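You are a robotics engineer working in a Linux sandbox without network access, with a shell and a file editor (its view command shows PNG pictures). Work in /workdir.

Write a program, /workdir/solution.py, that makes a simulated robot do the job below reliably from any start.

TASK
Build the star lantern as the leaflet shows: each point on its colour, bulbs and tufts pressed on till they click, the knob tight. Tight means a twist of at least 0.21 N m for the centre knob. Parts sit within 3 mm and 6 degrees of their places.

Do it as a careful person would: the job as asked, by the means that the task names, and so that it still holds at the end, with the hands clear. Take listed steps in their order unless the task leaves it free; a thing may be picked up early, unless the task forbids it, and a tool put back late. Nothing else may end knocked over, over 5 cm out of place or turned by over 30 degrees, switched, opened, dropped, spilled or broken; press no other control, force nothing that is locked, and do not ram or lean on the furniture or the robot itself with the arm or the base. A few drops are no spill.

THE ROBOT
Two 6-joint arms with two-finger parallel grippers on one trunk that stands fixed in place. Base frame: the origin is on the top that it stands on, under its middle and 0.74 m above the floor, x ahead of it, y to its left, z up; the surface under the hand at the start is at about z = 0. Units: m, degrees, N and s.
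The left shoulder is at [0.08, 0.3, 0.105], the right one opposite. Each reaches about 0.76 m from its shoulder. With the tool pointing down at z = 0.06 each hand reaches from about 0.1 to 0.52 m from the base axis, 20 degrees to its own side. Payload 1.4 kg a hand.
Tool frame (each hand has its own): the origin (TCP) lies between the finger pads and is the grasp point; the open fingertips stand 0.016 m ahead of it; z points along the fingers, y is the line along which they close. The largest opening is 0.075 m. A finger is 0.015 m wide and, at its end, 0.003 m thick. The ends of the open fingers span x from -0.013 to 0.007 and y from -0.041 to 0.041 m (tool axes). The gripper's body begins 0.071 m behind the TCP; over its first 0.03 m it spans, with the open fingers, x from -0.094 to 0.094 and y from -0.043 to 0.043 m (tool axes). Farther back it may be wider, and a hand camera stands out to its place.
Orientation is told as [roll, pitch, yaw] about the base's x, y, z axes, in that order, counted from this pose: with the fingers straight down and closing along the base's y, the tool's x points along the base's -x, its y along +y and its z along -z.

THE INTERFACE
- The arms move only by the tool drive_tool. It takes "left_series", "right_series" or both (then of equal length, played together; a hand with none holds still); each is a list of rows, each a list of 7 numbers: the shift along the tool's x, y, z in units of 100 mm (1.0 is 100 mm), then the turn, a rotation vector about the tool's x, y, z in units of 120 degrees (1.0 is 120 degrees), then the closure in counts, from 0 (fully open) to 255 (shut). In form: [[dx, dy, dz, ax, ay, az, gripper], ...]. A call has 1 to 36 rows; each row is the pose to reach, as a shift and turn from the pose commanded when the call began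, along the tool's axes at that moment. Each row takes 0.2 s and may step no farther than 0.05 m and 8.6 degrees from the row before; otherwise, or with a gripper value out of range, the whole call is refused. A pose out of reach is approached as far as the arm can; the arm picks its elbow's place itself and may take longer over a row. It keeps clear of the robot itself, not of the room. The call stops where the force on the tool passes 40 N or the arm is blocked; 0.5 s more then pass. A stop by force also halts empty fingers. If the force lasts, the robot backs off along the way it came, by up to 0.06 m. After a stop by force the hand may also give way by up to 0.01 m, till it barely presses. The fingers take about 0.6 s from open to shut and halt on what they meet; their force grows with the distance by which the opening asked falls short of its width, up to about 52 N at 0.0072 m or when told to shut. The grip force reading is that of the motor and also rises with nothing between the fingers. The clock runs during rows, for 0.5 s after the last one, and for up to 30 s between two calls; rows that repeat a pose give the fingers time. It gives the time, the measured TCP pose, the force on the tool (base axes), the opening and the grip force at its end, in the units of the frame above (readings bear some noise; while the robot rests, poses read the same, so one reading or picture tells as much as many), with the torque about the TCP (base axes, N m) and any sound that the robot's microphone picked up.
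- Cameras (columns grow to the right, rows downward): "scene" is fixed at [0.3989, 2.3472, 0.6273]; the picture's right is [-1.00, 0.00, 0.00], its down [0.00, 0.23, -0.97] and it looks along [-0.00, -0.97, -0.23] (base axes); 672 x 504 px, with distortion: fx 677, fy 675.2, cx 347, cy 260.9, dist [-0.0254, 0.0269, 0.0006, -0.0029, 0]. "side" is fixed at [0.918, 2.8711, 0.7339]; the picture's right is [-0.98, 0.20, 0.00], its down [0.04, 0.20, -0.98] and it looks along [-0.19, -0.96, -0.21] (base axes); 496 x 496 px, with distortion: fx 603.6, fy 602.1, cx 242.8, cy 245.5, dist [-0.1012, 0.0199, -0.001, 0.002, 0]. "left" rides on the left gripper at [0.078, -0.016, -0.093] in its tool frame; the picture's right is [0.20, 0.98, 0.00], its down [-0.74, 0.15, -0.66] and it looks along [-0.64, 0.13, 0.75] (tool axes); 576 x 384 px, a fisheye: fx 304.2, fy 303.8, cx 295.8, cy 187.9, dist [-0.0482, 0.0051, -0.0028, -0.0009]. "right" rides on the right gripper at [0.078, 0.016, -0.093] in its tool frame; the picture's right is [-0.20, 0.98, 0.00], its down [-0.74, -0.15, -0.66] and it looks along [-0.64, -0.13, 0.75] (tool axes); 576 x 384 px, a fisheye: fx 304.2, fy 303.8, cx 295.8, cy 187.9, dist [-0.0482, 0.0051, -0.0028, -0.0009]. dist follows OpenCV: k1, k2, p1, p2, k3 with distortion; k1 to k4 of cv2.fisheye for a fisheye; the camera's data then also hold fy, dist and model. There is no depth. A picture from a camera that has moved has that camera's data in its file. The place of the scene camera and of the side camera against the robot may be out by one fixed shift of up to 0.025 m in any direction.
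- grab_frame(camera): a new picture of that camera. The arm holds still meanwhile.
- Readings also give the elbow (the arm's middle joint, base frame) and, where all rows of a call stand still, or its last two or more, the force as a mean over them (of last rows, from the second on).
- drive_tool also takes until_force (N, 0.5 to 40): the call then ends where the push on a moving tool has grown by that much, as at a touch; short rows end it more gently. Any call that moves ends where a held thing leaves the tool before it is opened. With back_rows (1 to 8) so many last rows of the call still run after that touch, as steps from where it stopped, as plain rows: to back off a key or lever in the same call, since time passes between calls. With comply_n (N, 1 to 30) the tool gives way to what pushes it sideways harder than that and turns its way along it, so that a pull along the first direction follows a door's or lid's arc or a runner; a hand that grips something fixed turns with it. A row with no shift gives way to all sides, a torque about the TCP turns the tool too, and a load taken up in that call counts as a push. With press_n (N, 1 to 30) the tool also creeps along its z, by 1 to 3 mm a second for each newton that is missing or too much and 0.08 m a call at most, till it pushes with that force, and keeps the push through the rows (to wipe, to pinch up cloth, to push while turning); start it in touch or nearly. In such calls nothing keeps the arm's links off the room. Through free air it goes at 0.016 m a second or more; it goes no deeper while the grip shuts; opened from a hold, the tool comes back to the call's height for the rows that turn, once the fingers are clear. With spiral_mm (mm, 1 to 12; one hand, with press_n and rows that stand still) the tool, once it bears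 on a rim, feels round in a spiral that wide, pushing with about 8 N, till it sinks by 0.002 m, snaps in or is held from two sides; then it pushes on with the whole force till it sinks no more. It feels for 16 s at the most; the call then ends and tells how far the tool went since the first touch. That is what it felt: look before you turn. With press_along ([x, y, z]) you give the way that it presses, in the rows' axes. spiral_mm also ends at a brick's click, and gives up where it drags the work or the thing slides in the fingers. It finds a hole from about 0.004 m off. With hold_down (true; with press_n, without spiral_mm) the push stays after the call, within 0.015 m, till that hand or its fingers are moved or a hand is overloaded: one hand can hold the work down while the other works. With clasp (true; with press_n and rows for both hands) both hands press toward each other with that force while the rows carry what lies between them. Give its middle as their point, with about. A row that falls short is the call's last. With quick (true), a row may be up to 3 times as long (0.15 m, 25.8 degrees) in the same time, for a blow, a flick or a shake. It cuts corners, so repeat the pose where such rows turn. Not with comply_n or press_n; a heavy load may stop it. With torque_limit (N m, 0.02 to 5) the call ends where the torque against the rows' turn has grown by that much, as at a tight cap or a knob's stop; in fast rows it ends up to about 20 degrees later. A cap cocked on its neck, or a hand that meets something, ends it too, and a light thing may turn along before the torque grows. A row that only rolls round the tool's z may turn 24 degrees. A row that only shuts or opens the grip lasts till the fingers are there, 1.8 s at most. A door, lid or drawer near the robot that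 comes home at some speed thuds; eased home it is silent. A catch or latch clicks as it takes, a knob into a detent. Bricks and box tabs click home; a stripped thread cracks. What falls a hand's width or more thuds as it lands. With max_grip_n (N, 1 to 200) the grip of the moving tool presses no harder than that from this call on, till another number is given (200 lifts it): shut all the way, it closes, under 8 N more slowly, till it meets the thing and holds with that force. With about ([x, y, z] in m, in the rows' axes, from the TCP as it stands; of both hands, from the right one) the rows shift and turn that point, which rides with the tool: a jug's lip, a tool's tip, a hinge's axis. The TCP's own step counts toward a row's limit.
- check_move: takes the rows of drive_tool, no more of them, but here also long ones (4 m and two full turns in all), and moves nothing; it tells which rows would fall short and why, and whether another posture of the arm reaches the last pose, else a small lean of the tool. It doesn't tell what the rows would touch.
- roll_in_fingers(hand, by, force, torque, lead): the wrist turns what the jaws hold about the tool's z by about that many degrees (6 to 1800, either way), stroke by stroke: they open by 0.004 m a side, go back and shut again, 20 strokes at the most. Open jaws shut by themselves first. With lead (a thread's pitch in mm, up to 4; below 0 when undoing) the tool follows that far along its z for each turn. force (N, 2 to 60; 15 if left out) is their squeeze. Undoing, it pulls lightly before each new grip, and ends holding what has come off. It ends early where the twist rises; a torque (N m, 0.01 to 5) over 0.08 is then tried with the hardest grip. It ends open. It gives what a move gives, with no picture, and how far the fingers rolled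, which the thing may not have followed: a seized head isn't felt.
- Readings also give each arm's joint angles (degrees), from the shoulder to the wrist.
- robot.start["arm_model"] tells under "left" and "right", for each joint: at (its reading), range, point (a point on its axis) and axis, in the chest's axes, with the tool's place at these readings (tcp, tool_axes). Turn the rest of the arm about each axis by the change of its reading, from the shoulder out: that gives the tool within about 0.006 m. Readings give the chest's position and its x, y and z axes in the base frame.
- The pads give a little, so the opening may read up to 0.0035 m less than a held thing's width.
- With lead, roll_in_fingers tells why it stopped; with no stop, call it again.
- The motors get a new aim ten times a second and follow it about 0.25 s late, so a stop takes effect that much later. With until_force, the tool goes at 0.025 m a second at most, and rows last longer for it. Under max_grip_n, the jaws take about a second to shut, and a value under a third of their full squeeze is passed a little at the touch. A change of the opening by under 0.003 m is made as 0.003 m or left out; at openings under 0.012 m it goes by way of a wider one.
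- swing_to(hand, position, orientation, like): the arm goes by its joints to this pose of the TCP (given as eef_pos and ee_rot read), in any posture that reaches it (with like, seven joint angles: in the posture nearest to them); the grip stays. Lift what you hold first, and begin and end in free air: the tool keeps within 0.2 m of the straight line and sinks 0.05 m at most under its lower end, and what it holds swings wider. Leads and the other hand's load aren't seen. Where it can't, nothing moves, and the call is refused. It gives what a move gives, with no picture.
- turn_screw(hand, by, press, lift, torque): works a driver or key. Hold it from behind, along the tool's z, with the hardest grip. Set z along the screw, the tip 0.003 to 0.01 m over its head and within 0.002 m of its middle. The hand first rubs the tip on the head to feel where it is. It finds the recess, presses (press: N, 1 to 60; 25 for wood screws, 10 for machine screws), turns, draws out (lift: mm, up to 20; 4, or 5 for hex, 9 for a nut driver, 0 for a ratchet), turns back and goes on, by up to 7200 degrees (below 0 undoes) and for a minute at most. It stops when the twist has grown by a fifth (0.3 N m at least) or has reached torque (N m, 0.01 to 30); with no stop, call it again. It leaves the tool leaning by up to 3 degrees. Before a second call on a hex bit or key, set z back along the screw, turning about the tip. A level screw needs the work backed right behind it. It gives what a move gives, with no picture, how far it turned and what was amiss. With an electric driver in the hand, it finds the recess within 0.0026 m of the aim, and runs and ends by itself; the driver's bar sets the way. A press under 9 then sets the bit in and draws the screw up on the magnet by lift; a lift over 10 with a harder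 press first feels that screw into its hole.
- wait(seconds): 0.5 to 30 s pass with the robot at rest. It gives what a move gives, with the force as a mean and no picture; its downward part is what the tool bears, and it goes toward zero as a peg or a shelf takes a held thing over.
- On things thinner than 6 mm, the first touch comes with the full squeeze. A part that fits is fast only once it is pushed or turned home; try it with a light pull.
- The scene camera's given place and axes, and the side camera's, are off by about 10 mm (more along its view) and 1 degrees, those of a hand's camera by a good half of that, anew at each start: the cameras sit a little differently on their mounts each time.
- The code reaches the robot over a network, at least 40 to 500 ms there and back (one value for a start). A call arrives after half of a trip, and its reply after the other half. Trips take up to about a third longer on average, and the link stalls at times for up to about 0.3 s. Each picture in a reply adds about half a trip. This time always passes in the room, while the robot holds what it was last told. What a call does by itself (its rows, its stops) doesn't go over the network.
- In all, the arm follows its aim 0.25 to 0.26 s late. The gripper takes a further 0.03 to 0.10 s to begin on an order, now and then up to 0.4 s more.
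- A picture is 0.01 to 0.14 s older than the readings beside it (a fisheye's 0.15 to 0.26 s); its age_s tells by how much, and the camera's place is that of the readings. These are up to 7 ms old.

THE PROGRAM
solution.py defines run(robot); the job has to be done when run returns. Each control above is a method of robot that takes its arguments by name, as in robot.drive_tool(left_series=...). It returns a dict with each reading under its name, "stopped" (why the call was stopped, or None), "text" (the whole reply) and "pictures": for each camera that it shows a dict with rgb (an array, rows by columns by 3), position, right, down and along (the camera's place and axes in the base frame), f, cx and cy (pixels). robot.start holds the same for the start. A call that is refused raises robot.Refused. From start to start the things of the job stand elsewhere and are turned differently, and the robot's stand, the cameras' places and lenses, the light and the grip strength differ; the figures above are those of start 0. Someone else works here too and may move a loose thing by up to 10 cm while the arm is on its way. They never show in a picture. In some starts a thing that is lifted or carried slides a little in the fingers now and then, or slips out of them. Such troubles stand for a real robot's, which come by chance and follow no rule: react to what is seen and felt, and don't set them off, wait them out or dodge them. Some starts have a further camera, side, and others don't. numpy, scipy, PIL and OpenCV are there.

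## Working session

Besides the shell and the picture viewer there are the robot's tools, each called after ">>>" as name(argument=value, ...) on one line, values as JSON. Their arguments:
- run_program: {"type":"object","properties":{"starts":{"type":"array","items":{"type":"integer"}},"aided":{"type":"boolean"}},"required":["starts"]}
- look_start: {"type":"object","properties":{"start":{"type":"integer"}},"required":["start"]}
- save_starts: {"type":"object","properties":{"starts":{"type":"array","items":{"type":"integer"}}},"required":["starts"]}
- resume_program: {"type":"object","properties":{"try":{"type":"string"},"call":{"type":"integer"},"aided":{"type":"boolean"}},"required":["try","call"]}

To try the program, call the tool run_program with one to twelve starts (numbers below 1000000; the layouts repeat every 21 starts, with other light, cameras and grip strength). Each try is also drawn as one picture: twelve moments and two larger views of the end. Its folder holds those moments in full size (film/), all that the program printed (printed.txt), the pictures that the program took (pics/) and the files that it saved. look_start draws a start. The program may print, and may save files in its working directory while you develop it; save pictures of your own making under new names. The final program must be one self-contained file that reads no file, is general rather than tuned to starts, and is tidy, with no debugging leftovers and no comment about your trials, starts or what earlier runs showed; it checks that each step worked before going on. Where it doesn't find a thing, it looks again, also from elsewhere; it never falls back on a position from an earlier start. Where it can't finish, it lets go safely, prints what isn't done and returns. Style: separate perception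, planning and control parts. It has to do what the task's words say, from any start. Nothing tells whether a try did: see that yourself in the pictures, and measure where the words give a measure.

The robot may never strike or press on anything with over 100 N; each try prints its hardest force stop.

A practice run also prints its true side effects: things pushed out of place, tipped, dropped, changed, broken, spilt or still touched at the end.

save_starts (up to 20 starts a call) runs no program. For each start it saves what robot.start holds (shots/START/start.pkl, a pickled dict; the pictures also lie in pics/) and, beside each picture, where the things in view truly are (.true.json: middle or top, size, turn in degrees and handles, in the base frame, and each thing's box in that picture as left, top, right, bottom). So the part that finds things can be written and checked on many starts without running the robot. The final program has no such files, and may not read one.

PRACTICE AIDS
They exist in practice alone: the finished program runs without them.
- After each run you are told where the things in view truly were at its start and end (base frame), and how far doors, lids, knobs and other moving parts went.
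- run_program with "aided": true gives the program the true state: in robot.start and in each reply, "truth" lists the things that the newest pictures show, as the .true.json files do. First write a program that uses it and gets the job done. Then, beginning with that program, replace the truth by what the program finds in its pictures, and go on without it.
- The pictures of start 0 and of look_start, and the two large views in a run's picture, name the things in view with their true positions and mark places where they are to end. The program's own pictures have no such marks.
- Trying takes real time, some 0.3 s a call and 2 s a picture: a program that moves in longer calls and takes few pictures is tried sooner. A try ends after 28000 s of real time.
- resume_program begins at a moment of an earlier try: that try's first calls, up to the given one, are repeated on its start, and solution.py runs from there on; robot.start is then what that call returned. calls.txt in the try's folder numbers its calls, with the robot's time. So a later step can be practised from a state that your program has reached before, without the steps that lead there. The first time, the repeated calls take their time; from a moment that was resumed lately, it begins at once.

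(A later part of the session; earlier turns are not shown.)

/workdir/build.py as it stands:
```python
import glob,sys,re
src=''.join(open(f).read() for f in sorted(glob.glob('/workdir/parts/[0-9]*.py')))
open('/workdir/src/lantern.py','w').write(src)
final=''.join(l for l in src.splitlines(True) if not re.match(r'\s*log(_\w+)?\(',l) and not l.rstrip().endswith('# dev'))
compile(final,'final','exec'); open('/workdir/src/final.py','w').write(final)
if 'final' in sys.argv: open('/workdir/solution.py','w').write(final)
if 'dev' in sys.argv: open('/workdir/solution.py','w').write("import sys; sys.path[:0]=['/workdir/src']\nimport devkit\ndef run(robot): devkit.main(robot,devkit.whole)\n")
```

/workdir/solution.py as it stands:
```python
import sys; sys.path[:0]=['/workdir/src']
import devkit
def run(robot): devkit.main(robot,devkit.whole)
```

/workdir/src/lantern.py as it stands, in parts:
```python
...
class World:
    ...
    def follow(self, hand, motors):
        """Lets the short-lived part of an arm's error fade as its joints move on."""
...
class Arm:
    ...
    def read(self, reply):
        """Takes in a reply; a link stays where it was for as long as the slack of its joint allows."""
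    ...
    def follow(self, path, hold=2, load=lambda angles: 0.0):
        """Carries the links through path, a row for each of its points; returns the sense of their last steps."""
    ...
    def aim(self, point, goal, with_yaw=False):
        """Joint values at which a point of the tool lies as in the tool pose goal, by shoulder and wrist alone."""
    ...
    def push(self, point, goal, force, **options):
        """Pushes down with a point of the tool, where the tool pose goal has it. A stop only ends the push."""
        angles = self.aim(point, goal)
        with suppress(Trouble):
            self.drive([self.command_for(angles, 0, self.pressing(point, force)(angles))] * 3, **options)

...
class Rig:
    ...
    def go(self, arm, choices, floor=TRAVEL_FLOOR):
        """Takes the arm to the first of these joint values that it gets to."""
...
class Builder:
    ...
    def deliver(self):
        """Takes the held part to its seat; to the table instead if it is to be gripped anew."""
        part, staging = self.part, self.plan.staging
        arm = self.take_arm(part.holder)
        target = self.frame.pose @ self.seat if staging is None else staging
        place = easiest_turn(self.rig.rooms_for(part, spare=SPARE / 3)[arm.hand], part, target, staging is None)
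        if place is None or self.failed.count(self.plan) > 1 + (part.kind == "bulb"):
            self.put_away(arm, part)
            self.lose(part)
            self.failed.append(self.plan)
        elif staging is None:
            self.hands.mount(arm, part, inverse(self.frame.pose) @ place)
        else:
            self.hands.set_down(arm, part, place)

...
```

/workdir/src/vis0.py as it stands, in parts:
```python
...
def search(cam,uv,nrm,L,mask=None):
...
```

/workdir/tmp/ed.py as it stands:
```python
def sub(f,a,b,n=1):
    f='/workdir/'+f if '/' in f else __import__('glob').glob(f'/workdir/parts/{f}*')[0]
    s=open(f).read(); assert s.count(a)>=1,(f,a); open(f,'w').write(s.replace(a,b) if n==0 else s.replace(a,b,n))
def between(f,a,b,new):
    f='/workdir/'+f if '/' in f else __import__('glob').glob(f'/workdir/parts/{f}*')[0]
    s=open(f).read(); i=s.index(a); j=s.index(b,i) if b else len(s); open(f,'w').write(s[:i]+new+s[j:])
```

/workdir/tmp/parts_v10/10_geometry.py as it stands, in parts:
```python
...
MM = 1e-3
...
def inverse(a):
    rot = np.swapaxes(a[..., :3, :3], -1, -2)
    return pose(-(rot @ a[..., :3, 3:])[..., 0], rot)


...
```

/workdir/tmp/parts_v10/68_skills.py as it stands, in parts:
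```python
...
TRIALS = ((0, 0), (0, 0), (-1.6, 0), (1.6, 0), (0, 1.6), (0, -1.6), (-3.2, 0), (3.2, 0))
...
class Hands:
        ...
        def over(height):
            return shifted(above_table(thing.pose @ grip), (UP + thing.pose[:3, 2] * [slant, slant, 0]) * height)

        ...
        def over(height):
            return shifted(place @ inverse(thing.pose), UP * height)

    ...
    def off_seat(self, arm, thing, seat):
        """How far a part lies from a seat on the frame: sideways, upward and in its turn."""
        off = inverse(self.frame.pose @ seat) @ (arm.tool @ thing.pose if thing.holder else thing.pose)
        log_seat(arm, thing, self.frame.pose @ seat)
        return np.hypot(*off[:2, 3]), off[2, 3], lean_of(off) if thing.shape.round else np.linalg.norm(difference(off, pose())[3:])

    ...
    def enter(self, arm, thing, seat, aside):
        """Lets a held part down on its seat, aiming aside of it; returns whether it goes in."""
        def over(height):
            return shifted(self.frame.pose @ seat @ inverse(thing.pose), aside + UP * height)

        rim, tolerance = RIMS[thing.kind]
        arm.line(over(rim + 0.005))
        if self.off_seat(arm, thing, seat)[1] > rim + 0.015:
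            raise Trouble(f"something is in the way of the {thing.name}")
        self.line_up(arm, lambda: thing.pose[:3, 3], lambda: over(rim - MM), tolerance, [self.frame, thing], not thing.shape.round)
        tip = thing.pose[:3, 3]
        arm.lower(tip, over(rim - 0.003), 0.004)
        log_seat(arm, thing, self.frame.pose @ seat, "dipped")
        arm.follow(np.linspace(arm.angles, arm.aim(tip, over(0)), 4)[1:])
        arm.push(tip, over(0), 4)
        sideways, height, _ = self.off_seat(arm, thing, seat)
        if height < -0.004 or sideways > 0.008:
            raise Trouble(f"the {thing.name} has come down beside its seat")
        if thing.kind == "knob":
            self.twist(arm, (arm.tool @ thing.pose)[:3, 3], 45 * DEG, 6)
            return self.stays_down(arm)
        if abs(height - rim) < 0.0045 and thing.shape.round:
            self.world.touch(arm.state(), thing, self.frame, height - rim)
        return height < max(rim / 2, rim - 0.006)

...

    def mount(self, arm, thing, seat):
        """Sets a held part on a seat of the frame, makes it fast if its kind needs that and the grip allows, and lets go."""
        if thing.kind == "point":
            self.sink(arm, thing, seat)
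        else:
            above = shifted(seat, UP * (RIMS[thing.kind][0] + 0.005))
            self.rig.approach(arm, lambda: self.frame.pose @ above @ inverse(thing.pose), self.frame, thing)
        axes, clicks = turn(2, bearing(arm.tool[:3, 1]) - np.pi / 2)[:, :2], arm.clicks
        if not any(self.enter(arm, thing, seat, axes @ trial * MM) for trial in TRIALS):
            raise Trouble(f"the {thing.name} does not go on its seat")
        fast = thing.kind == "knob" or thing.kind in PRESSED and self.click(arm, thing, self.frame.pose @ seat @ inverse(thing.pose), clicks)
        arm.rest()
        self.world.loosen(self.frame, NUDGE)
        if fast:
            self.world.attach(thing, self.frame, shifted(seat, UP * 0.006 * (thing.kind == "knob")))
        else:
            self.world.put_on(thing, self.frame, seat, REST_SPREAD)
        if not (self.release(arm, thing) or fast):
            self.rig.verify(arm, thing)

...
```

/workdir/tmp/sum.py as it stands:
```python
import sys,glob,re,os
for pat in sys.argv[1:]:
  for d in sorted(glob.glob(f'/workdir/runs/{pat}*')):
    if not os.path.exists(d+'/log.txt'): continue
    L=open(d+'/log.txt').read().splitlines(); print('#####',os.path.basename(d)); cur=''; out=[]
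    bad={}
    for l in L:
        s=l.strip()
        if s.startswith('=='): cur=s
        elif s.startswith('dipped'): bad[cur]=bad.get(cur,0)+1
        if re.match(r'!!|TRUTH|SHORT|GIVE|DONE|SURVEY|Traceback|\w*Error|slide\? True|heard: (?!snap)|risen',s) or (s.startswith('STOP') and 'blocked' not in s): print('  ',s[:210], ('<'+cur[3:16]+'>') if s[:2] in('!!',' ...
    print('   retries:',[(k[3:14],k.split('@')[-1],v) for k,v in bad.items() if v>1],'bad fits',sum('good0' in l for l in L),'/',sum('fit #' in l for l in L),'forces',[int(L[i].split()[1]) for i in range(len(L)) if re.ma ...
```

```bash
cd /workdir && python tmp/sum.py 060 | grep -v "SHORT\|knocked away \[\]\|risen\|SURVEY" | cut -c1-190
```

```text
##### 060_start321
   STOP stopped in row 7 (left hand): the held thing left the tool; the commanded pose is now the measured one <red point lef>
   !! TROUBLE stopped in row 7 (left hand): the held thing left the tool; the commanded pose is now the measured one @278 <red point lef>
   DONE 
   retries: [('tuft left c', '775', 2)] bad fits 20 / 664 forces [22, 27, 22, 22, 27, 16, 16, 16, 16, 10] ['checkpoint 889 left 0 cpu 213']
##### 060_start322
   !! TROUBLE the rosette is not where it was @427 <rosette left >
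   DONE 
   retries: [('tuft left c', '839', 5)] bad fits 26 / 693 forces [27, 22, 27, 27, 16, 16, 16, 16, 10, 10] ['checkpoint 944 left 0 cpu 165']
##### 060_start323
   !! TROUBLE the rosette is not where it was @433 <rosette left >
   DONE 
   retries: [] bad fits 7 / 626 forces [22, 27, 27, 27, 27, 10, 10, 16, 10, 10] ['checkpoint 898 left 0 cpu 171']
##### 060_start326
   STOP stopped in row 11 (left hand): the held thing left the tool; the commanded pose is now the measured one <green point l>
   !! TROUBLE stopped in row 11 (left hand): the held thing left the tool; the commanded pose is now the measured one @431 <green point l>
   STOP stopped in row 10 (left hand): the held thing left the tool; the commanded pose is now the measured one <rosette left >
   !! TROUBLE stopped in row 10 (left hand): the held thing left the tool; the commanded pose is now the measured one @543 <rosette left >
   DONE 
   retries: [] bad fits 7 / 753 forces [22, 27, 27, 27, 22, 16, 16, 16, 16, 16] ['checkpoint 993 left 0 cpu 245']
##### 060_start341
   !! TROUBLE the fingers did not close on the rosette @408 <rosette left >
   DONE 
   retries: [] bad fits 4 / 581 forces [22, 27, 22, 22, 27, 16, 16, 10, 16, 10] ['checkpoint 805 left 0 cpu 143']
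##### 060_start346
   slide? True [ 0.32 -2.6   3.02 -0.66 -0.06  0.59] <bulb left cos>
   DONE 
   retries: [] bad fits 3 / 671 forces [22, 22, 27, 22, 22, 16, 10, 16, 16, 16] ['checkpoint 860 left 0 cpu 163']
##### 060_start352
   !! TROUBLE the fingers did not close on the bulb @233 <bulb left cos>
   slide? True [ 0.75 -5.55  1.42  2.98  0.36  0.37] <knob left cos>
   !! TROUBLE the tuft does not click @978 <tuft left cos>
   !! TROUBLE the tuft does not click @1005 <tuft left cos>
   !! TROUBLE the tuft does not click @1060 <tuft left cos>
   DONE 
   retries: [('bulb left c', '84', 2), ('tuft left c', '946', 2), ('tuft left c', '1033', 5), ('tuft right ', '1264', 3)] bad fits 11 / 1172 forces [22, 22, 22, 27, 22, 32, 16, 16, 16, 16] [
##### 060_start355
   !! frame moved in survey @14 <>
   STOP stopped in row 3 (left hand): the force on the tool passed its limit at 40 N (the readings are from after the stop); the commanded pose is now the measured one <draw left [ 0>
   !! TROUBLE stopped in row 3 (left hand): the force on the tool passed its limit at 40 N (the readings are from after the stop); the commanded pose is now the measured one @333 <draw left 
   STOP stopped in row 7 (left hand): the force on the tool passed its limit at 40 N (the readings are from after the stop); the commanded pose is now the measured one <draw left [ 0>
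   heard: thud @365 <red point lef>
   STOP stopped in row 7 (left hand): the held thing left the tool; the commanded pose is now the measured one <red point lef>
   !! TROUBLE stopped in row 7 (left hand): the held thing left the tool; the commanded pose is now the measured one @366 <red point lef>
   STOP stopped in row 8 (right hand): the held thing left the tool; the commanded pose is now the measured one <red point rig>
   !! TROUBLE stopped in row 8 (right hand): the held thing left the tool; the commanded pose is now the measured one @398 <red point rig>
   DONE 
   retries: [('bulb right ', '206', 2), ('tuft left c', '1092', 2)] bad fits 37 / 955 forces [22, 27, 27, 22, 27, 16, 16, 10, 16, 16] ['checkpoint 1228 left 0 cpu 364']
##### 060_start358
   DONE 
   retries: [] bad fits 23 / 847 forces [22, 16, 27, 16, 22, 16, 16, 10, 10, 16] ['checkpoint 1037 left 0 cpu 211']
##### 060_start366
   !! TROUBLE the tuft is out of reach @982 <tuft left cos>
   DONE 
   retries: [('rosette lef', '555', 2)] bad fits 52 / 873 forces [22, 27, 22, 22, 27, 10, 10, 16, 16, 16] ['checkpoint 1097 left 0 cpu 264']
##### 060_start373
   DONE 
   retries: [('tuft left c', '837', 2)] bad fits 10 / 743 forces [27, 27, 16, 16, 27, 16, 16, 16, 16, 10] ['checkpoint 999 left 0 cpu 186']
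##### 060_start376
   STOP stopped in row 3 (right hand): the force on the tool passed its limit at 40 N (the readings are from after the stop); the commanded pose is now the measured one <rosette right>
   !! TROUBLE stopped in row 3 (right hand): the force on the tool passed its limit at 40 N (the readings are from after the stop); the commanded pose is now the measured one @592 <rosette r
   slide? True [-0.66  1.39  5.27 -2.5  -1.31  1.18] <tuft left cos>
   DONE 
   retries: [('rosette rig', '558', 2), ('tuft left c', '1012', 2)] bad fits 17 / 836 forces [16, 27, 22, 22, 22, 16, 16, 16, 10, 16] ['checkpoint 1094 left 0 cpu 224']
```

```bash
cd /workdir && f() { awk -v a="$2" -v b="$3" '$0~a{p=1} p{print} p&&$0~b{exit}' runs/060_start$1/log.txt | grep -v "trim\|point good1\|frame good1" | cut -c1-150; }; f 352 "== tuft.*@946" "TROUBLE.*@1005" | tail -75; echo ------; f 355 "== draw" "@365" | tail -50
```

```text
  == tuft left cost 0.70 pitch 10 [0.16 0.09]   @946
   fit #948 tuft good1 m0.94 t0.93 n51 s0 [ 1.03 -0.45  0.72 -0.08  0.98  1.53]
   fit #950 tuft good1 m0.86 t0.91 n50 s0 [ 0.03  0.17  0.24 -0.25  0.59  1.11]
   fit #952 tuft good1 m0.80 t0.87 n50 s1 [-0.22  0.24  1.69  1.36  0.52  0.99]
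  miss 2.36 
   fit #954 tuft good1 m0.76 t0.92 n50 s0 [-0.16  0.12 -0.72  0.03  0.46  0.6 ]
  miss 0.77 
   fit #956 tuft good1 m0.80 t0.93 n50 s0 [-0.18  0.08 -0.25  0.32  0.32  0.58]
  grip off [ 0.59  0.23  1.13  0.1  -0.02  0.09] 
  opening 0.0255 26.80 
   fit #959 tuft good1 m0.82 t0.85 n39 s0 [ 0.1   0.17  1.53  1.02 -0.02 -0.33]
  held [0.16 0.05 0.99 0.02 0.04 0.04] 
   fit #961 tuft good1 m0.65 t0.90 n40 s0 [ 0.23 -0.09  0.49  0.81 -0.12 -0.57]
  seat tuft [ 0.2   0.55 14.36 -0.   -0.05  0.  ]
   fit #963 tuft good1 m0.79 t0.85 n39 s0 [ 0.04  0.04 -0.2   0.42 -0.14 -0.2 ]
  miss 1.20 
   fit #966 tuft good1 m0.67 t0.85 n39 s0 [ 0.11  0.01 -0.25  0.3   0.   -0.02]
  miss 0.31 
  dipped tuft [-0.06  0.19  6.4  -0.15  1.01  0.  ]
  seat tuft [ 0.28  0.22  4.02 -0.19  1.25  0.  ]
  pressed 10 0 [-2.1, 1.7, 9.7] 
  pressed 16 0 [-3.7, 0.6, 14.8] 
  pressed 22 0 [-3.2, 1.9, 21.9] 
  pressed 27 0 [-2.5, -0.1, 27.0] 
  pressed 32 0 [-2.4, 0.2, 32.0] 
  pressed 36 0 [-4.2, 0.6, 34.7] 
  pressed 39 0 [-3.8, 1.0, 38.0] 
  pressed 39 0 [-4.4, -0.9, 36.4] 
  !! TROUBLE the tuft does not click @978
   fit #982 tuft good1 m0.77 t0.91 n39 s0 [ 0.05  0.02  0.63  1.02 -0.22 -0.2 ]
  seat tuft [ 0.38  0.3  14.55  0.05 -0.01  0.  ]
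   fit #984 tuft good1 m0.83 t0.80 n36 s0 [-0.02 -0.09  0.6  -0.12 -0.95 -1.43]
  miss 0.97 
   fit #993 tuft good1 m0.68 t0.85 n38 s0 [ 0.08 -0.04  0.16 -0.05 -0.86 -1.32]
  miss 0.27 
  dipped tuft [-0.01  0.29  7.36 -0.18  1.02  0.  ]
  seat tuft [ 0.97 -0.28  3.56 -0.39  1.17  0.  ]
  pressed 10 0 [-0.2, -0.6, 9.6] 
  pressed 16 0 [-2.6, 0.3, 16.1] 
  pressed 22 0 [-0.3, -0.9, 23.0] 
  pressed 27 0 [1.1, -1.2, 28.8] 
  pressed 32 0 [-1.1, -0.2, 30.3] 
  pressed 36 0 [-0.3, -2.4, 35.4] 
  pressed 39 0 [-0.6, -0.7, 37.7] 
  pressed 39 0 [-0.3, -2.0, 38.5] 
  !! TROUBLE the tuft does not click @1005
------
  == draw left [ 0.79 -0.04] [-105.   75.    0.] @327
  SHORT True 12.38 19.82 [-0.56 -3.11  5.65 -3.81 -0.85 -0.44] 
  STOP stopped in row 3 (left hand): the force on the tool passed its limit at 40 N (the readings are from after the stop); the commanded pose is now 
  !! TROUBLE stopped in row 3 (left hand): the force on the tool passed its limit at 40 N (the readings are from after the stop); the commanded pose i
  STOP stopped in row 7 (left hand): the force on the tool passed its limit at 40 N (the readings are from after the stop); the commanded pose is now 
  seat point [284.8  105.85  -5.93  -0.02  -0.04  96.93]
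  == draw left [ 0.8  -0.04] [-105.   90.    0.] @337
  SHORT False 22.59 28.40 [-0.1  -0.33 -0.53  1.52 -0.47 -0.95] 
  miss 1.55 
  touch [-21.71   7.34  46.52] 
  drawn [-105.   90.    0.] [-107.19   87.84   -0.  ] 45.89 
  seat point [181.45 187.03  -5.83  -0.07   0.03  91.22]
  == red point left cost 7.30 pitch 55 [0.7  0.04] [ 0.28 -0.09]  @347
  miss 1.40 
  miss 0.46 
  grip off [-0.66 -0.24  3.26  0.14 -0.27 -0.62] 
  opening 0.0146 49.80 
  held [ 2.59 -0.14  2.04 -0.43  0.37 -1.01] 
    heard: thud @365
```

```bash
cd /workdir && f() { awk -v a="$2" -v b="$3" '$0~a{p=1} p{print} p&&$0~b{exit}' runs/060_start$1/log.txt | grep -v "trim\|point good1\|frame good1" | cut -c1-150; }; f 376 "== rosette.*@558" "== knob" | tail -45; echo -----;  f 341 "== rosette" "TROUBLE" | tail
```

```text
  == rosette right cost 2.40 pitch 25 [-0.01 -0.12]   @558
   fit #560 rosette good1 m0.97 t0.74 n101 s0 [-0.65  1.07 -1.29 -0.14  0.26  0.01]
   fit #562 rosette good1 m0.97 t0.77 n91 s1 [ 0.06  1.1  -1.68  0.15 -0.93  0.4 ]
   fit #564 rosette good1 m0.94 t0.79 n82 s1 [-0.33  0.73 -2.17  0.14  0.17 -0.22]
  miss 1.88 
   fit #569 rosette good1 m0.89 t0.82 n84 s1 [-0.27  0.63 -2.07  0.18  0.06  0.1 ]
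  miss 0.57 
   fit #571 rosette good1 m0.94 t0.80 n79 s0 [-0.06  0.49 -1.9  -0.08  0.58 -0.11]
  grip off [ 0.14  0.57  0.2  -0.7  -0.05  0.3 ] 
  opening 0.0257 33.30 
   fit #574 rosette good1 m0.88 t0.77 n77 s0 [ 0.01  0.5  -2.83  0.43  0.2  -0.45]
  held [-0.   -0.05  0.14  0.13 -0.18  0.18] 
   fit #576 rosette good1 m0.86 t0.93 n77 s0 [ 0.04  0.37 -2.53  0.33 -0.08 -0.34]
  seat rosette [-1.45  0.62 29.82  0.24  0.21 -0.  ]
   fit #578 rosette good1 m0.87 t0.93 n77 s0 [ 0.04  0.38 -2.36  0.22  0.22 -0.38]
  miss 2.19 
   fit #589 rosette good1 m0.86 t0.93 n77 s0 [ 0.06  0.36 -2.43  0.27  0.15 -0.41]
  miss 0.48 
  dipped rosette [ 0.45  0.42 23.62  0.21  0.59 -0.  ]
  STOP stopped in row 3 (right hand): the force on the tool passed its limit at 40 N (the readings are from after the stop); the commanded pose is now
  !! TROUBLE stopped in row 3 (right hand): the force on the tool passed its limit at 40 N (the readings are from after the stop); the commanded pose 
   fit #596 rosette good1 m0.88 t0.94 n77 s0 [ 0.07  0.33 -2.37  0.32  0.23 -0.41]
  seat rosette [-1.06  0.16 28.78 -0.03  0.09 -0.  ]
   fit #598 rosette good1 m0.88 t0.93 n77 s0 [ 0.07  0.32 -2.36  0.34 -0.04 -0.28]
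  miss 1.52 
   fit #600 rosette good1 m0.86 t0.92 n77 s0 [ 0.07  0.34 -2.39  0.3   0.08 -0.29]
  miss 0.11 
  dipped rosette [ 0.82 -0.16 21.76 -0.05  0.62 -0.  ]
  seat rosette [ 0.97 -0.23  0.28  0.12  2.79 -0.  ]
   fit #607 rosette good1 m0.90 t0.97 n98 s0 [ 0.41  0.19 -0.05 -0.11  0.05  0.07]
  seat rosette [-0.    0.4   0.09  0.02  0.02 -0.  ]
checkpoint 607 left 7 cpu 147
  seat knob [-473.16  185.4   -70.68   -0.02   -0.03    0.  ]
  == knob right cost 3.50 pitch 25 [0.02 0.12]   @607
-----
   fit #398 rosette good1 m0.96 t0.96 n95 s1 [-0.26  3.07  0.12 -0.36 -0.79  0.09]
   fit #400 rosette good1 m0.93 t0.98 n89 s4 [-1.63  1.4  -4.51 -0.29  1.31 -0.4 ]
   fit #402 rosette good1 m0.94 t0.97 n89 s4 [-1.14  1.38 -4.76 -0.48  1.88 -0.55]
  miss 1.82 
   fit #404 rosette good1 m0.94 t0.97 n89 s2 [-0.58  1.75 -4.82 -0.23  0.8  -0.38]
  miss 0.33 
   fit #406 rosette good1 m0.98 t0.96 n82 s1 [-0.38  1.4  -4.44 -0.19  0.17 -0.2 ]
  grip off [ 0.94 -0.67  2.31 -0.25  0.4  -0.39] 
  opening 0.0220 34.80 
  !! TROUBLE the fingers did not close on the rosette @408
```

```bash
cd /workdir && f() { awk -v a="$2" -v b="$3" '$0~a{p=1} p{print} p&&$0~b{exit}' runs/060_start$1/log.txt | grep -v "trim\|good1\|miss" | cut -c1-150; }; f 352 "TROUBLE.*@1005" "@1264" | grep -v "pressed [123][0-9] 0" | head -70; grep -h -B1 -A0 "pressed 10" runs/060_*/log.txt | grep "seat tuft" | awk -F'[][]' '{split($2,a," "); printf "%s ",a[3]}'; grep -n "^97[0-9]\|^96[5-9]" runs/060_start352/calls.txt | head -3; ls runs/060_start352/pics | wc -l
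```

```text
  !! TROUBLE the tuft does not click @1005
  set down [-0.37  1.4  -0.93  0.9   0.79  0.07] 
  !! knocked away [] @1024
   find tuft 4 views [array([294., 114.,   0.,   0.])] True [0.13 0.12 0.1 ] 7s
   find tuft 4 views [array([296., 116.,  -0.,   0.])] True [0.11 0.11 0.11] 10s
  seat tuft [-62.32 -16.8  -11.35  -0.04  -0.09  -0.  ]
  == tuft left cost 1.00 pitch 25 [0.3  0.12]   @1033
  grip off [-0.82 -0.07 -0.24  0.28  0.82  0.09] 
  opening 0.0255 26.30 
  held [-1.11  0.01  0.02  0.05 -0.75  0.11] 
  seat tuft [ 1.66  0.37 14.5  -0.12 -0.33  0.  ]
  dipped tuft [ 0.15  0.41  6.24 -0.31  0.9   0.  ]
  seat tuft [ 1.15  0.33  4.23 -0.34  0.87  0.  ]
  !! TROUBLE the tuft does not click @1060
  seat tuft [ 1.47 -0.09 14.4  -0.01 -0.29 -0.  ]
  dipped tuft [ 0.36 -0.04  9.88 -0.09  0.53  0.  ]
  seat tuft [ 0.19 -0.08  9.55 -0.1   0.66  0.  ]
  seat tuft [ 1.69  0.07 15.22  0.03 -0.3  -0.  ]
  dipped tuft [ 0.36  0.05 10.02 -0.08  0.75  0.  ]
  seat tuft [ 0.59 -0.03  9.82 -0.18  0.86  0.  ]
  seat tuft [-1.1   0.51 15.23  0.2   0.07 -0.  ]
  dipped tuft [-0.87  0.24 10.4   0.07  0.73 -0.  ]
  seat tuft [-0.75  0.25 10.43  0.04  0.87 -0.  ]
  seat tuft [ 1.57  0.4  15.45  0.12 -0.15  0.  ]
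  dipped tuft [ 2.87  0.06  7.67 -0.1   0.6   0.  ]
  seat tuft [ 2.69  0.13  1.58 -0.18  1.35  0.  ]
    heard: snap @1109
  pressed 32 1 [-1.5, -1.4, 28.9] 
checkpoint 1114 left 4 cpu 408
  seat tuft [-297.56 -179.17  -11.09    0.01   -0.08   -0.  ]
  == tuft left cost 0.80 pitch 15 [0.21 0.  ]   @1114
  grip off [ 0.01 -0.21  0.01  0.03  0.52  0.04] 
  opening 0.0258 25.90 
  held [-0.24 -0.12  0.03 -0.   -0.17  0.35] 
  seat tuft [-1.53  1.33 12.44  0.13  0.18  0.  ]
  dipped tuft [-0.04 -0.36  8.93 -0.27  0.23 -0.  ]
  seat tuft [-0.29  0.45  1.12 -0.05  0.92 -0.  ]
    heard: snap @1143
  pressed 16 1 [0.8, -0.7, 14.8] 
checkpoint 1148 left 3 cpu 415
  seat tuft [-267.11  116.58  -11.4     0.1     0.05    0.  ]
  == tuft right cost 1.00 pitch 10 [0.09 0.09]   @1149
  grip off [0.26 0.75 0.85 0.34 0.33 0.25] 
  opening 0.0258 25.80 
  held [0.46 0.05 0.64 0.05 0.56 0.25] 
  seat tuft [ 0.41 -0.12 15.3   0.01 -0.27 -0.  ]
  dipped tuft [ 0.21  0.21  8.15 -0.15  0.59 -0.  ]
  seat tuft [ 0.44  0.01  0.88 -0.2   1.17 -0.  ]
    heard: snap @1174
  pressed 16 1 [-0.9, -0.3, 14.8] 
checkpoint 1179 left 2 cpu 420
  seat tuft [-234.99  103.3   -11.34    0.09   -0.01    0.  ]
  == tuft right cost 1.10 pitch 25 [0.28 0.03]   @1179
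  grip off [-0.25 -0.66 -0.48 -0.45  0.19  0.53] 
  opening 0.0255 28.10 
  held [-1.02 -0.06 -0.12  0.23 -0.39  0.45] 
  seat tuft [-0.83  0.97 14.84  0.17  0.08 -0.  ]
  dipped tuft [ 0.04 -0.    9.41 -0.18  0.49 -0.  ]
  seat tuft [ 0.76  0.03  0.94 -0.1   1.06 -0.  ]
    heard: snap @1216
  pressed 16 1 [-5.6, -2.9, 11.1] 
checkpoint 1221 left 1 cpu 427
  seat tuft [-382.06   -4.62  -11.13    0.06   -0.05   -0.  ]
  == slide left [0.47 0.05] [-62.5 -87.5   0. ] @1221
  SHORT False 6.27 51.06 [-0.05  0.96 -1.92 -0.12  0.58  0.61] 
  grip off [ 0.04  0.58 -0.92  0.42  0.58 -0.  ] 
  opening 0.0286 50.20 
   find frame 1 views  True [ 0.18  0.16 -0.86] 4s
  seat tuft [-328.39   66.21  -11.48    0.04   -0.05   -0.  ]
  == slide right [ 0.41 -0.02] [-25. -25.   0.] @1243
0.69 0.96 0.58 2.51 1.52 1.81 1.19 2.26 0.91 0.93 0.98 2.84 1.11 1.68 1.1 1.89 0.58 1.59 0.73 0.47 4.02 3.56 4.23 1.58 1.12 0.88 0.94 1.32 0.65 1.25 2.98 1.02 1.38 1.67 1.49 3.16 1.04 1.8 1.91 1.02 1.14 0.9 2.45 0.3 0.77 0.5 965:965 2129.8 s drive_tool
966:966 2130.1 s grab_frame
967:967 2132.4 s drive_tool
754
```

```bash
cd /workdir && cp -r parts tmp/parts_v11 && cd tmp && python - <<'E'
from ed import *
sub('68','''        arm.follow(np.linspace(arm.angles, arm.aim(tip, over(0)), 4)[1:])
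        arm.push(tip, over(0), 4)
        sideways, height, _ = self.off_seat(arm, thing, seat)
        if height < -0.004''','''        for level in dict.fromkeys((max(rim - 0.011, 0), 0)):
            arm.follow(np.linspace(arm.angles, arm.aim(tip, over(level)), 4)[1:])
            arm.push(tip, over(level), 4)
            sideways, height, _ = self.off_seat(arm, thing, seat)
            if height > level + 0.005:
                break
        if height < -0.004''')
sub('68','''    def mount(self, arm, thing, seat):
        """Sets a held part on a seat of the frame, makes it fast if its kind needs that and the grip allows, and lets go."""
''','''    def mount(self, arm, thing, seat, failures):
        """Sets a held part on a seat of the frame, makes it fast if its kind needs that and the grip allows, and lets go.

        After failures the search for the hole begins at another of its trials.
        """
''')
sub('68','''axes @ trial * MM) for trial in TRIALS):''','''axes @ trial * MM) for trial in np.roll(TRIALS, -2 * failures, 0)):''')
sub('70',"self.hands.mount(arm, part, inverse(self.frame.pose) @ place)","self.hands.mount(arm, part, inverse(self.frame.pose) @ place, self.failed.count(self.plan))")
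E
cd .. && python build.py dev && sed -n '/def enter/,/def stays_down/p' parts/68_skills.py; cat parts/10_geometry.py parts/20_shapes.py | head -230
```

```text
    def enter(self, arm, thing, seat, aside):
        """Lets a held part down on its seat, aiming aside of it; returns whether it goes in."""
        def over(height):
            return shifted(self.frame.pose @ seat @ inverse(thing.pose), aside + UP * height)

        rim, tolerance = RIMS[thing.kind]
        arm.line(over(rim + 0.005))
        if self.off_seat(arm, thing, seat)[1] > rim + 0.015:
            raise Trouble(f"something is in the way of the {thing.name}")
        self.line_up(arm, lambda: thing.pose[:3, 3], lambda: over(rim - MM), tolerance, [self.frame, thing], not thing.shape.round)
        tip = thing.pose[:3, 3]
        arm.lower(tip, over(rim - 0.003), 0.004)
        log_seat(arm, thing, self.frame.pose @ seat, "dipped")
        for level in dict.fromkeys((max(rim - 0.011, 0), 0)):
            arm.follow(np.linspace(arm.angles, arm.aim(tip, over(level)), 4)[1:])
            arm.push(tip, over(level), 4)
            sideways, height, _ = self.off_seat(arm, thing, seat)
            if height > level + 0.005:
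                break
        if height < -0.004 or sideways > 0.008:
            raise Trouble(f"the {thing.name} has come down beside its seat")
        if thing.kind == "knob":
            self.twist(arm, (arm.tool @ thing.pose)[:3, 3], 45 * DEG, 6)
            return self.stays_down(arm)
        if abs(height - rim) < 0.0045 and thing.shape.round:
            self.world.touch(arm.state(), thing, self.frame, height - rim)
        return height < max(rim / 2, rim - 0.006)

    @staticmethod
    def stays_down(arm):
import itertools
from contextlib import suppress
from dataclasses import dataclass
from functools import cached_property, partial

import cv2
import numpy as np
from scipy.sparse.csgraph import dijkstra
from scipy.spatial import ConvexHull
from scipy.spatial.distance import cdist
from scipy.spatial.transform import Rotation

# =============================================================================
# Geometry and kinematics (metres, radians; poses are 4 x 4 matrices)
# =============================================================================

MM = 1e-3
DEG = np.pi / 180
UP = np.array([0.0, 0.0, 1.0])


def unit(v):
    return v / (np.linalg.norm(v, axis=-1, keepdims=True) + 1e-12)


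def wrap(angle):
    return (angle + np.pi) % (2 * np.pi) - np.pi


def turn(axis, angle):
    """Rotation matrices about the x (0), y (1) or z (2) axis."""
    angle = np.asarray(angle, float)
    i, j = (axis + 1) % 3, (axis + 2) % 3
    rot = np.zeros(angle.shape + (3, 3))
    rot[..., axis, axis] = 1
    rot[..., i, i] = rot[..., j, j] = np.cos(angle)
    rot[..., j, i] = np.sin(angle)
    rot[..., i, j] = -np.sin(angle)
    return rot


def pose(place=(0, 0, 0), rot=np.eye(3)):
    place, rot = np.asarray(place, float), np.asarray(rot, float)
    out = np.zeros(np.broadcast_shapes(place.shape[:-1], rot.shape[:-2]) + (4, 4))
    out[..., :3, :3], out[..., :3, 3], out[..., 3, 3] = rot, place, 1
    return out


def flat_pose(x, y, yaw=0.0, z=0.0):
    return pose(np.stack(np.broadcast_arrays(x, y, z), -1), turn(2, yaw))


def inverse(a):
    rot = np.swapaxes(a[..., :3, :3], -1, -2)
    return pose(-(rot @ a[..., :3, 3:])[..., 0], rot)


def apply(a, points):
    """Points (n x 3) carried by one pose or by a stack of poses."""
    return points @ np.swapaxes(a[..., :3, :3], -1, -2) + a[..., None, :3, 3]


def shifted(a, shift):
    return pose(a[..., :3, 3] + shift, a[..., :3, :3])


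def nudged(a, twist):
    """A pose shifted and turned about its own origin, along its parent's axes."""
    return pose(a[:3, 3] + twist[:3], Rotation.from_rotvec(twist[3:]).as_matrix() @ a[:3, :3])


def difference(a, b):
    """The twist that nudges pose b into pose a."""
    return np.r_[a[:3, 3] - b[:3, 3], Rotation.from_matrix(a[:3, :3] @ b[:3, :3].T).as_rotvec()]


def yaw_of(a):
    return np.arctan2(a[..., 1, 0], a[..., 0, 0])


def bearing(v):
    return np.arctan2(v[..., 1], v[..., 0])


def lean_of(a):
    return np.arccos(np.clip(a[2, 2], -1, 1))


DOWN = np.diag([-1.0, 1.0, -1.0])


def tool_turn(heading, pitch, roll=0.0):
    """Tool axes for fingers that lean from straight down by pitch toward heading."""
    return turn(2, heading) @ turn(1, -np.asarray(pitch)) @ turn(2, roll) @ DOWN


class Chain:
    """Kinematics of one arm. Joint values count in the sense of the link axes."""

    LIFT, UPPER, FORE = np.array([0.02, 0, 0]), np.array([0, 0, 0.264]), np.array([-0.06, 0, 0.245])
    WRIST, TOOL = np.array([0, 0, 0.074]), np.array([0.044, 0, 0.1663])
    AXES, RESERVE = (2, 1, 1, 1, 0, 2), np.array([1, 1, 1, 3.5, 1, 1]) * DEG

    def __init__(self, side):
        self.side = side
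        self.base = np.array([0.06, 0.3 * side, 0.105])
        self.sense = np.array([-side, 1, 1, 1, -side, -side])
        ends = np.array([[-148, -88, 2, -88, -88, -118], [173, 118, 175, 88, 88, 118]]) * DEG * self.sense
        self.low, self.high = ends.min(0), ends.max(0)

    def links(self, q):
        """Places of shoulder, elbow, two wrist joints and tool; axes of the six links."""
        rots = list(itertools.accumulate((turn(a, q[..., i]) for i, a in enumerate(self.AXES)), np.matmul))
        steps = [rots[0] @ self.LIFT, rots[1] @ self.UPPER, rots[2] @ self.FORE, rots[3] @ self.WRIST, rots[5] @ self.TOOL]
        return self.base + np.cumsum(steps, axis=0), rots

    def tool(self, q):
        places, rots = self.links(q)
        return pose(places[-1], rots[-1])

    def jacobian(self, q, point=None):
        """Twist of a point that rides with the tool, per unit of each joint."""
        places, rots = self.links(q)
        axes = np.array([rot[:, a] for rot, a in zip(rots, self.AXES)])
        pivots = np.vstack([self.base, places[:4], places[3]])
        return np.vstack([np.cross(axes, (places[4] if point is None else point) - pivots).T, axes.T])

    def solve(self, tool, offset=0.0):
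        """Joint values for tool poses, and the angle left to the nearest limit of motors that read less by offset."""
        rot = tool[..., :3, :3]
        wrist = tool[..., :3, 3] - rot @ self.TOOL - self.base
        q1 = bearing(wrist)
        rest = turn(2, -q1) @ rot
        total = np.arctan2(rest[..., 0, 2], rest[..., 2, 2]) % (2 * np.pi)
        r = np.hypot(wrist[..., 0], wrist[..., 1]) - self.LIFT[0] - self.WRIST[2] * np.sin(total)
        z = wrist[..., 2] - self.WRIST[2] * np.cos(total)
        a, b = self.UPPER[2], np.linalg.norm(self.FORE)
        bend = np.arccos(np.clip((r * r + z * z - a * a - b * b) / (2 * a * b), -1, 1))
        q2 = np.arctan2(r, z) - np.arctan2(b * np.sin(bend), a + b * np.cos(bend))
        q3 = bend + np.arctan2(-self.FORE[0], self.FORE[2])
        q5 = -np.arcsin(np.clip(rest[..., 1, 2], -1, 1))
        q = np.stack([q1, q2, q3, wrap(total - q2 - q3), q5, np.arctan2(rest[..., 1, 0], rest[..., 1, 1])], -1)
        return q, np.minimum((np.minimum(q - offset - self.low, self.high - q + offset) - self.RESERVE).min(-1), bend / 3 - DEG)


CHAINS = {"left": Chain(1), "right": Chain(-1)}
# Elbow angles under which an arm takes longer to come to rest, and under which it sways.
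STRETCHED, STRAIGHT = 35 * DEG, 25 * DEG


# =============================================================================
# Models of the parts and of the hand
# =============================================================================

COLOURS = ("wood", "white", "red", "yellow", "green", "blue", "dark")
ARM_COLOURS = ("red", "white", "blue", "green", "yellow")


def circle(radius, z=0.0, count=24, centre=(0, 0)):
    a = np.arange(count) * 2 * np.pi / count
    return np.c_[centre[0] + radius * np.cos(a), centre[1] + radius * np.sin(a), np.full(count, z)]


def lathe(profile, centre=(0, 0), count=24):
    """Points of a turned body; profile and centre are given in millimetres."""
    return np.vstack([circle(r, z, count, centre) for r, z in profile]) * MM


def level(outline, z):
    return np.c_[outline, np.full(len(outline), z)] * MM


def prism(outline, low, high):
    return np.vstack([level(outline, low), level(outline, high)])


def along(corners, spacing, closed=True):
    """Evenly spaced points on a polyline, and its direction at each."""
    corners = np.vstack([corners, corners[:1]]) if closed else np.asarray(corners)
    steps = np.diff(corners, axis=0)
    ends = np.r_[0, np.cumsum(np.linalg.norm(steps, axis=1))]
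    count = max(int(ends[-1] / spacing), 1)
    at = (np.arange(count) + 0.5) * ends[-1] / count
    i = np.searchsorted(ends, at) - 1
    return corners[i] + unit(steps[i]) * (at - ends[i])[:, None], unit(steps[i])


def half_spaces(cloud):
    """The faces of a convex cloud as rows (normal, offset), negative inside."""
    return np.unique(ConvexHull(cloud).equations.round(6), axis=0)


def outline(cloud, eye):
    """The corners of a convex cloud's silhouette, anticlockwise as the eye sees it."""
    rays = cloud - eye
    ahead = unit(rays.mean(0))
    across = unit(np.cross(ahead, np.roll(ahead, 1) * [1, -1, 1] + 0.01))
    flat = rays @ np.c_[across, np.cross(across, ahead)] / (rays @ ahead)[:, None]
    return cloud[cv2.convexHull((flat * 1000).astype(np.float32), returnPoints=False)[:, 0]]


def footprint(cloud, spacing):
    """Points round a convex cloud's outline on the table."""
    return along(outline(cloud * [1, 1, 0], UP), spacing)[0]


def cover_of(cloud):
    """Points spread over the patch of the table that lies under a convex cloud."""
    rim = footprint(cloud, 12 * MM)
    return np.vstack([rim, (rim[::2] + rim.mean(0)) / 2])


class Shape:
    """What a thing looks like and what room it takes, in its own axes.

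    crispness is the share of its edges that a picture has to bear out;
    rests are the poses in which it may lie over the origin once it has fallen over;
    underside is a shape whose edges count only in a view from below or from the side.
    """

    def __init__(self, spacing, round_about_z=False, crispness=0.55):
        self.spacing, self.round, self.crispness = spacing * MM, round_about_z, crispness
        self.bodies, self.faces, self.rounds, self.lines, self.spots, self.halo, self.rests = ([] for _ in range(7))
        self.underside = None

    def solid(self, cloud):
        self.bodies.append(cloud)
        self.faces.append(half_spaces(cloud))

    def turned(self, profile, colour, centre=(0, 0), rims=()):
```

```bash
cd /workdir/tmp && python - <<'E'
from ed import *
sub('68','''        for level in dict.fromkeys((max(rim - 0.011, 0), 0)):
            arm.follow(np.linspace(arm.angles, arm.aim(tip, over(level)), 4)[1:])
            arm.push(tip, over(level), 4)
            sideways, height, _ = self.off_seat(arm, thing, seat)
            if height > level + 0.005:''','''        for stage in dict.fromkeys((max(rim - 0.011, 0), 0)):
            arm.follow(np.linspace(arm.angles, arm.aim(tip, over(stage)), 4)[1:])
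            arm.push(tip, over(stage), 4)
            sideways, height, _ = self.off_seat(arm, thing, seat)
            if height > stage + 0.005:''')
E
cd .. && python build.py final && cat > tmp/lint.py <<'E'
import ast,re,collections,builtins
src=open('/workdir/solution.py').read(); T=ast.parse(src)
words=collections.Counter(re.findall(r'[A-Za-z_]\w*',re.sub(r'""".*?"""|#.*','',src,flags=re.S*0)))
loads=collections.Counter(n.id for n in ast.walk(T) if isinstance(n,ast.Name) and isinstance(n.ctx,ast.Load))
attrs=collections.Counter(n.attr for n in ast.walk(T) if isinstance(n,ast.Attribute) and isinstance(n.ctx,ast.Load))
defined=set(dir(builtins))
for n in ast.walk(T):
    if isinstance(n,(ast.FunctionDef,ast.ClassDef)):
        defined.add(n.name)
        if not loads[n.name] and not attrs[n.name] and not n.name.startswith('__') and n.name!='run': print('unused def',n.name)
    if isinstance(n,ast.alias):
        nm=n.asname or n.name; defined.add(nm)
        if not loads[nm]: print('unused import',nm)
    if isinstance(n,ast.Name) and isinstance(n.ctx,ast.Store):
        defined.add(n.id)
        if not loads[n.id] and not attrs[n.id] and n.id!='_': print('unused name',n.id,n.lineno)
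    if isinstance(n,ast.arg): defined.add(n.arg)
    if isinstance(n,ast.ExceptHandler) and n.name: defined.add(n.name)
    if isinstance(n,ast.Attribute) and isinstance(n.ctx,ast.Store) and not attrs[n.attr]: print('unused attr',n.attr,n.lineno)
    if isinstance(n,ast.FunctionDef):
        L={m.id for m in ast.walk(n) if isinstance(m,ast.Name) and isinstance(m.ctx,ast.Load)}
        for m in ast.walk(n):
            if isinstance(m,ast.Name) and isinstance(m.ctx,ast.Store) and m.id not in L and m.id!='_': print('unused local',n.name,m.id)
        for a in n.args.args:
            if a.arg not in L and a.arg!='self': print('unused arg',n.name,a.arg)
print('undefined',[k for k in loads if k not in defined])
L=src.splitlines(); print(len(L),'lines; longest',max(map(len,L)),'over 140:',sum(len(l)>140 for l in L),'over 120:',sum(len(l)>120 for l in L))
print([l for l in L if re.search(r'\blog\(|log_|# dev|open\(|pickle|truth',l)])
E
python tmp/lint.py; head -5 solution.py
```

```text
unused attr colour 777
undefined []
2816 lines; longest 154 over 140: 7 over 120: 88
['        red, green, blue = cv2.split(np.log(self.image + 8))']
import itertools
from contextlib import suppress
from dataclasses import dataclass
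from functools import cached_property, partial
```

```bash
cd /workdir && ls parts && wc -l solution.py && python tmp/lint.py && head -30 parts/10_geometry.py && cat build.py
```

```text
10_geometry.py
20_shapes.py
30_vision.py
40_world.py
45_search.py
50_room.py
52_views.py
55_grips.py
57_reach.py
60_control.py
65_rig.py
67_survey.py
68_skills.py
70_task.py
2816 solution.py
unused attr colour 777
undefined []
2816 lines; longest 154 over 140: 7 over 120: 88
['        red, green, blue = cv2.split(np.log(self.image + 8))']
import itertools
from contextlib import suppress
from dataclasses import dataclass
from functools import cached_property, partial

import cv2
import numpy as np
from scipy.sparse.csgraph import dijkstra
from scipy.spatial import ConvexHull
from scipy.spatial.distance import cdist
from scipy.spatial.transform import Rotation

# =============================================================================
# Geometry and kinematics (metres, radians; poses are 4 x 4 matrices)
# =============================================================================

MM = 1e-3
DEG = np.pi / 180
UP = np.array([0.0, 0.0, 1.0])


def unit(v):
    return v / (np.linalg.norm(v, axis=-1, keepdims=True) + 1e-12)


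def wrap(angle):
    return (angle + np.pi) % (2 * np.pi) - np.pi


def turn(axis, angle):
import glob,sys,re
src=''.join(open(f).read() for f in sorted(glob.glob('/workdir/parts/[0-9]*.py')))
open('/workdir/src/lantern.py','w').write(src)
final=''.join(l for l in src.splitlines(True) if not re.match(r'\s*log(_\w+)?\(',l) and not l.rstrip().endswith('# dev'))
compile(final,'final','exec'); open('/workdir/src/final.py','w').write(final)
if 'final' in sys.argv: open('/workdir/solution.py','w').write(final)
if 'dev' in sys.argv: open('/workdir/solution.py','w').write("import sys; sys.path[:0]=['/workdir/src']\nimport devkit\ndef run(robot): devkit.main(robot,devkit.whole)\n")
```

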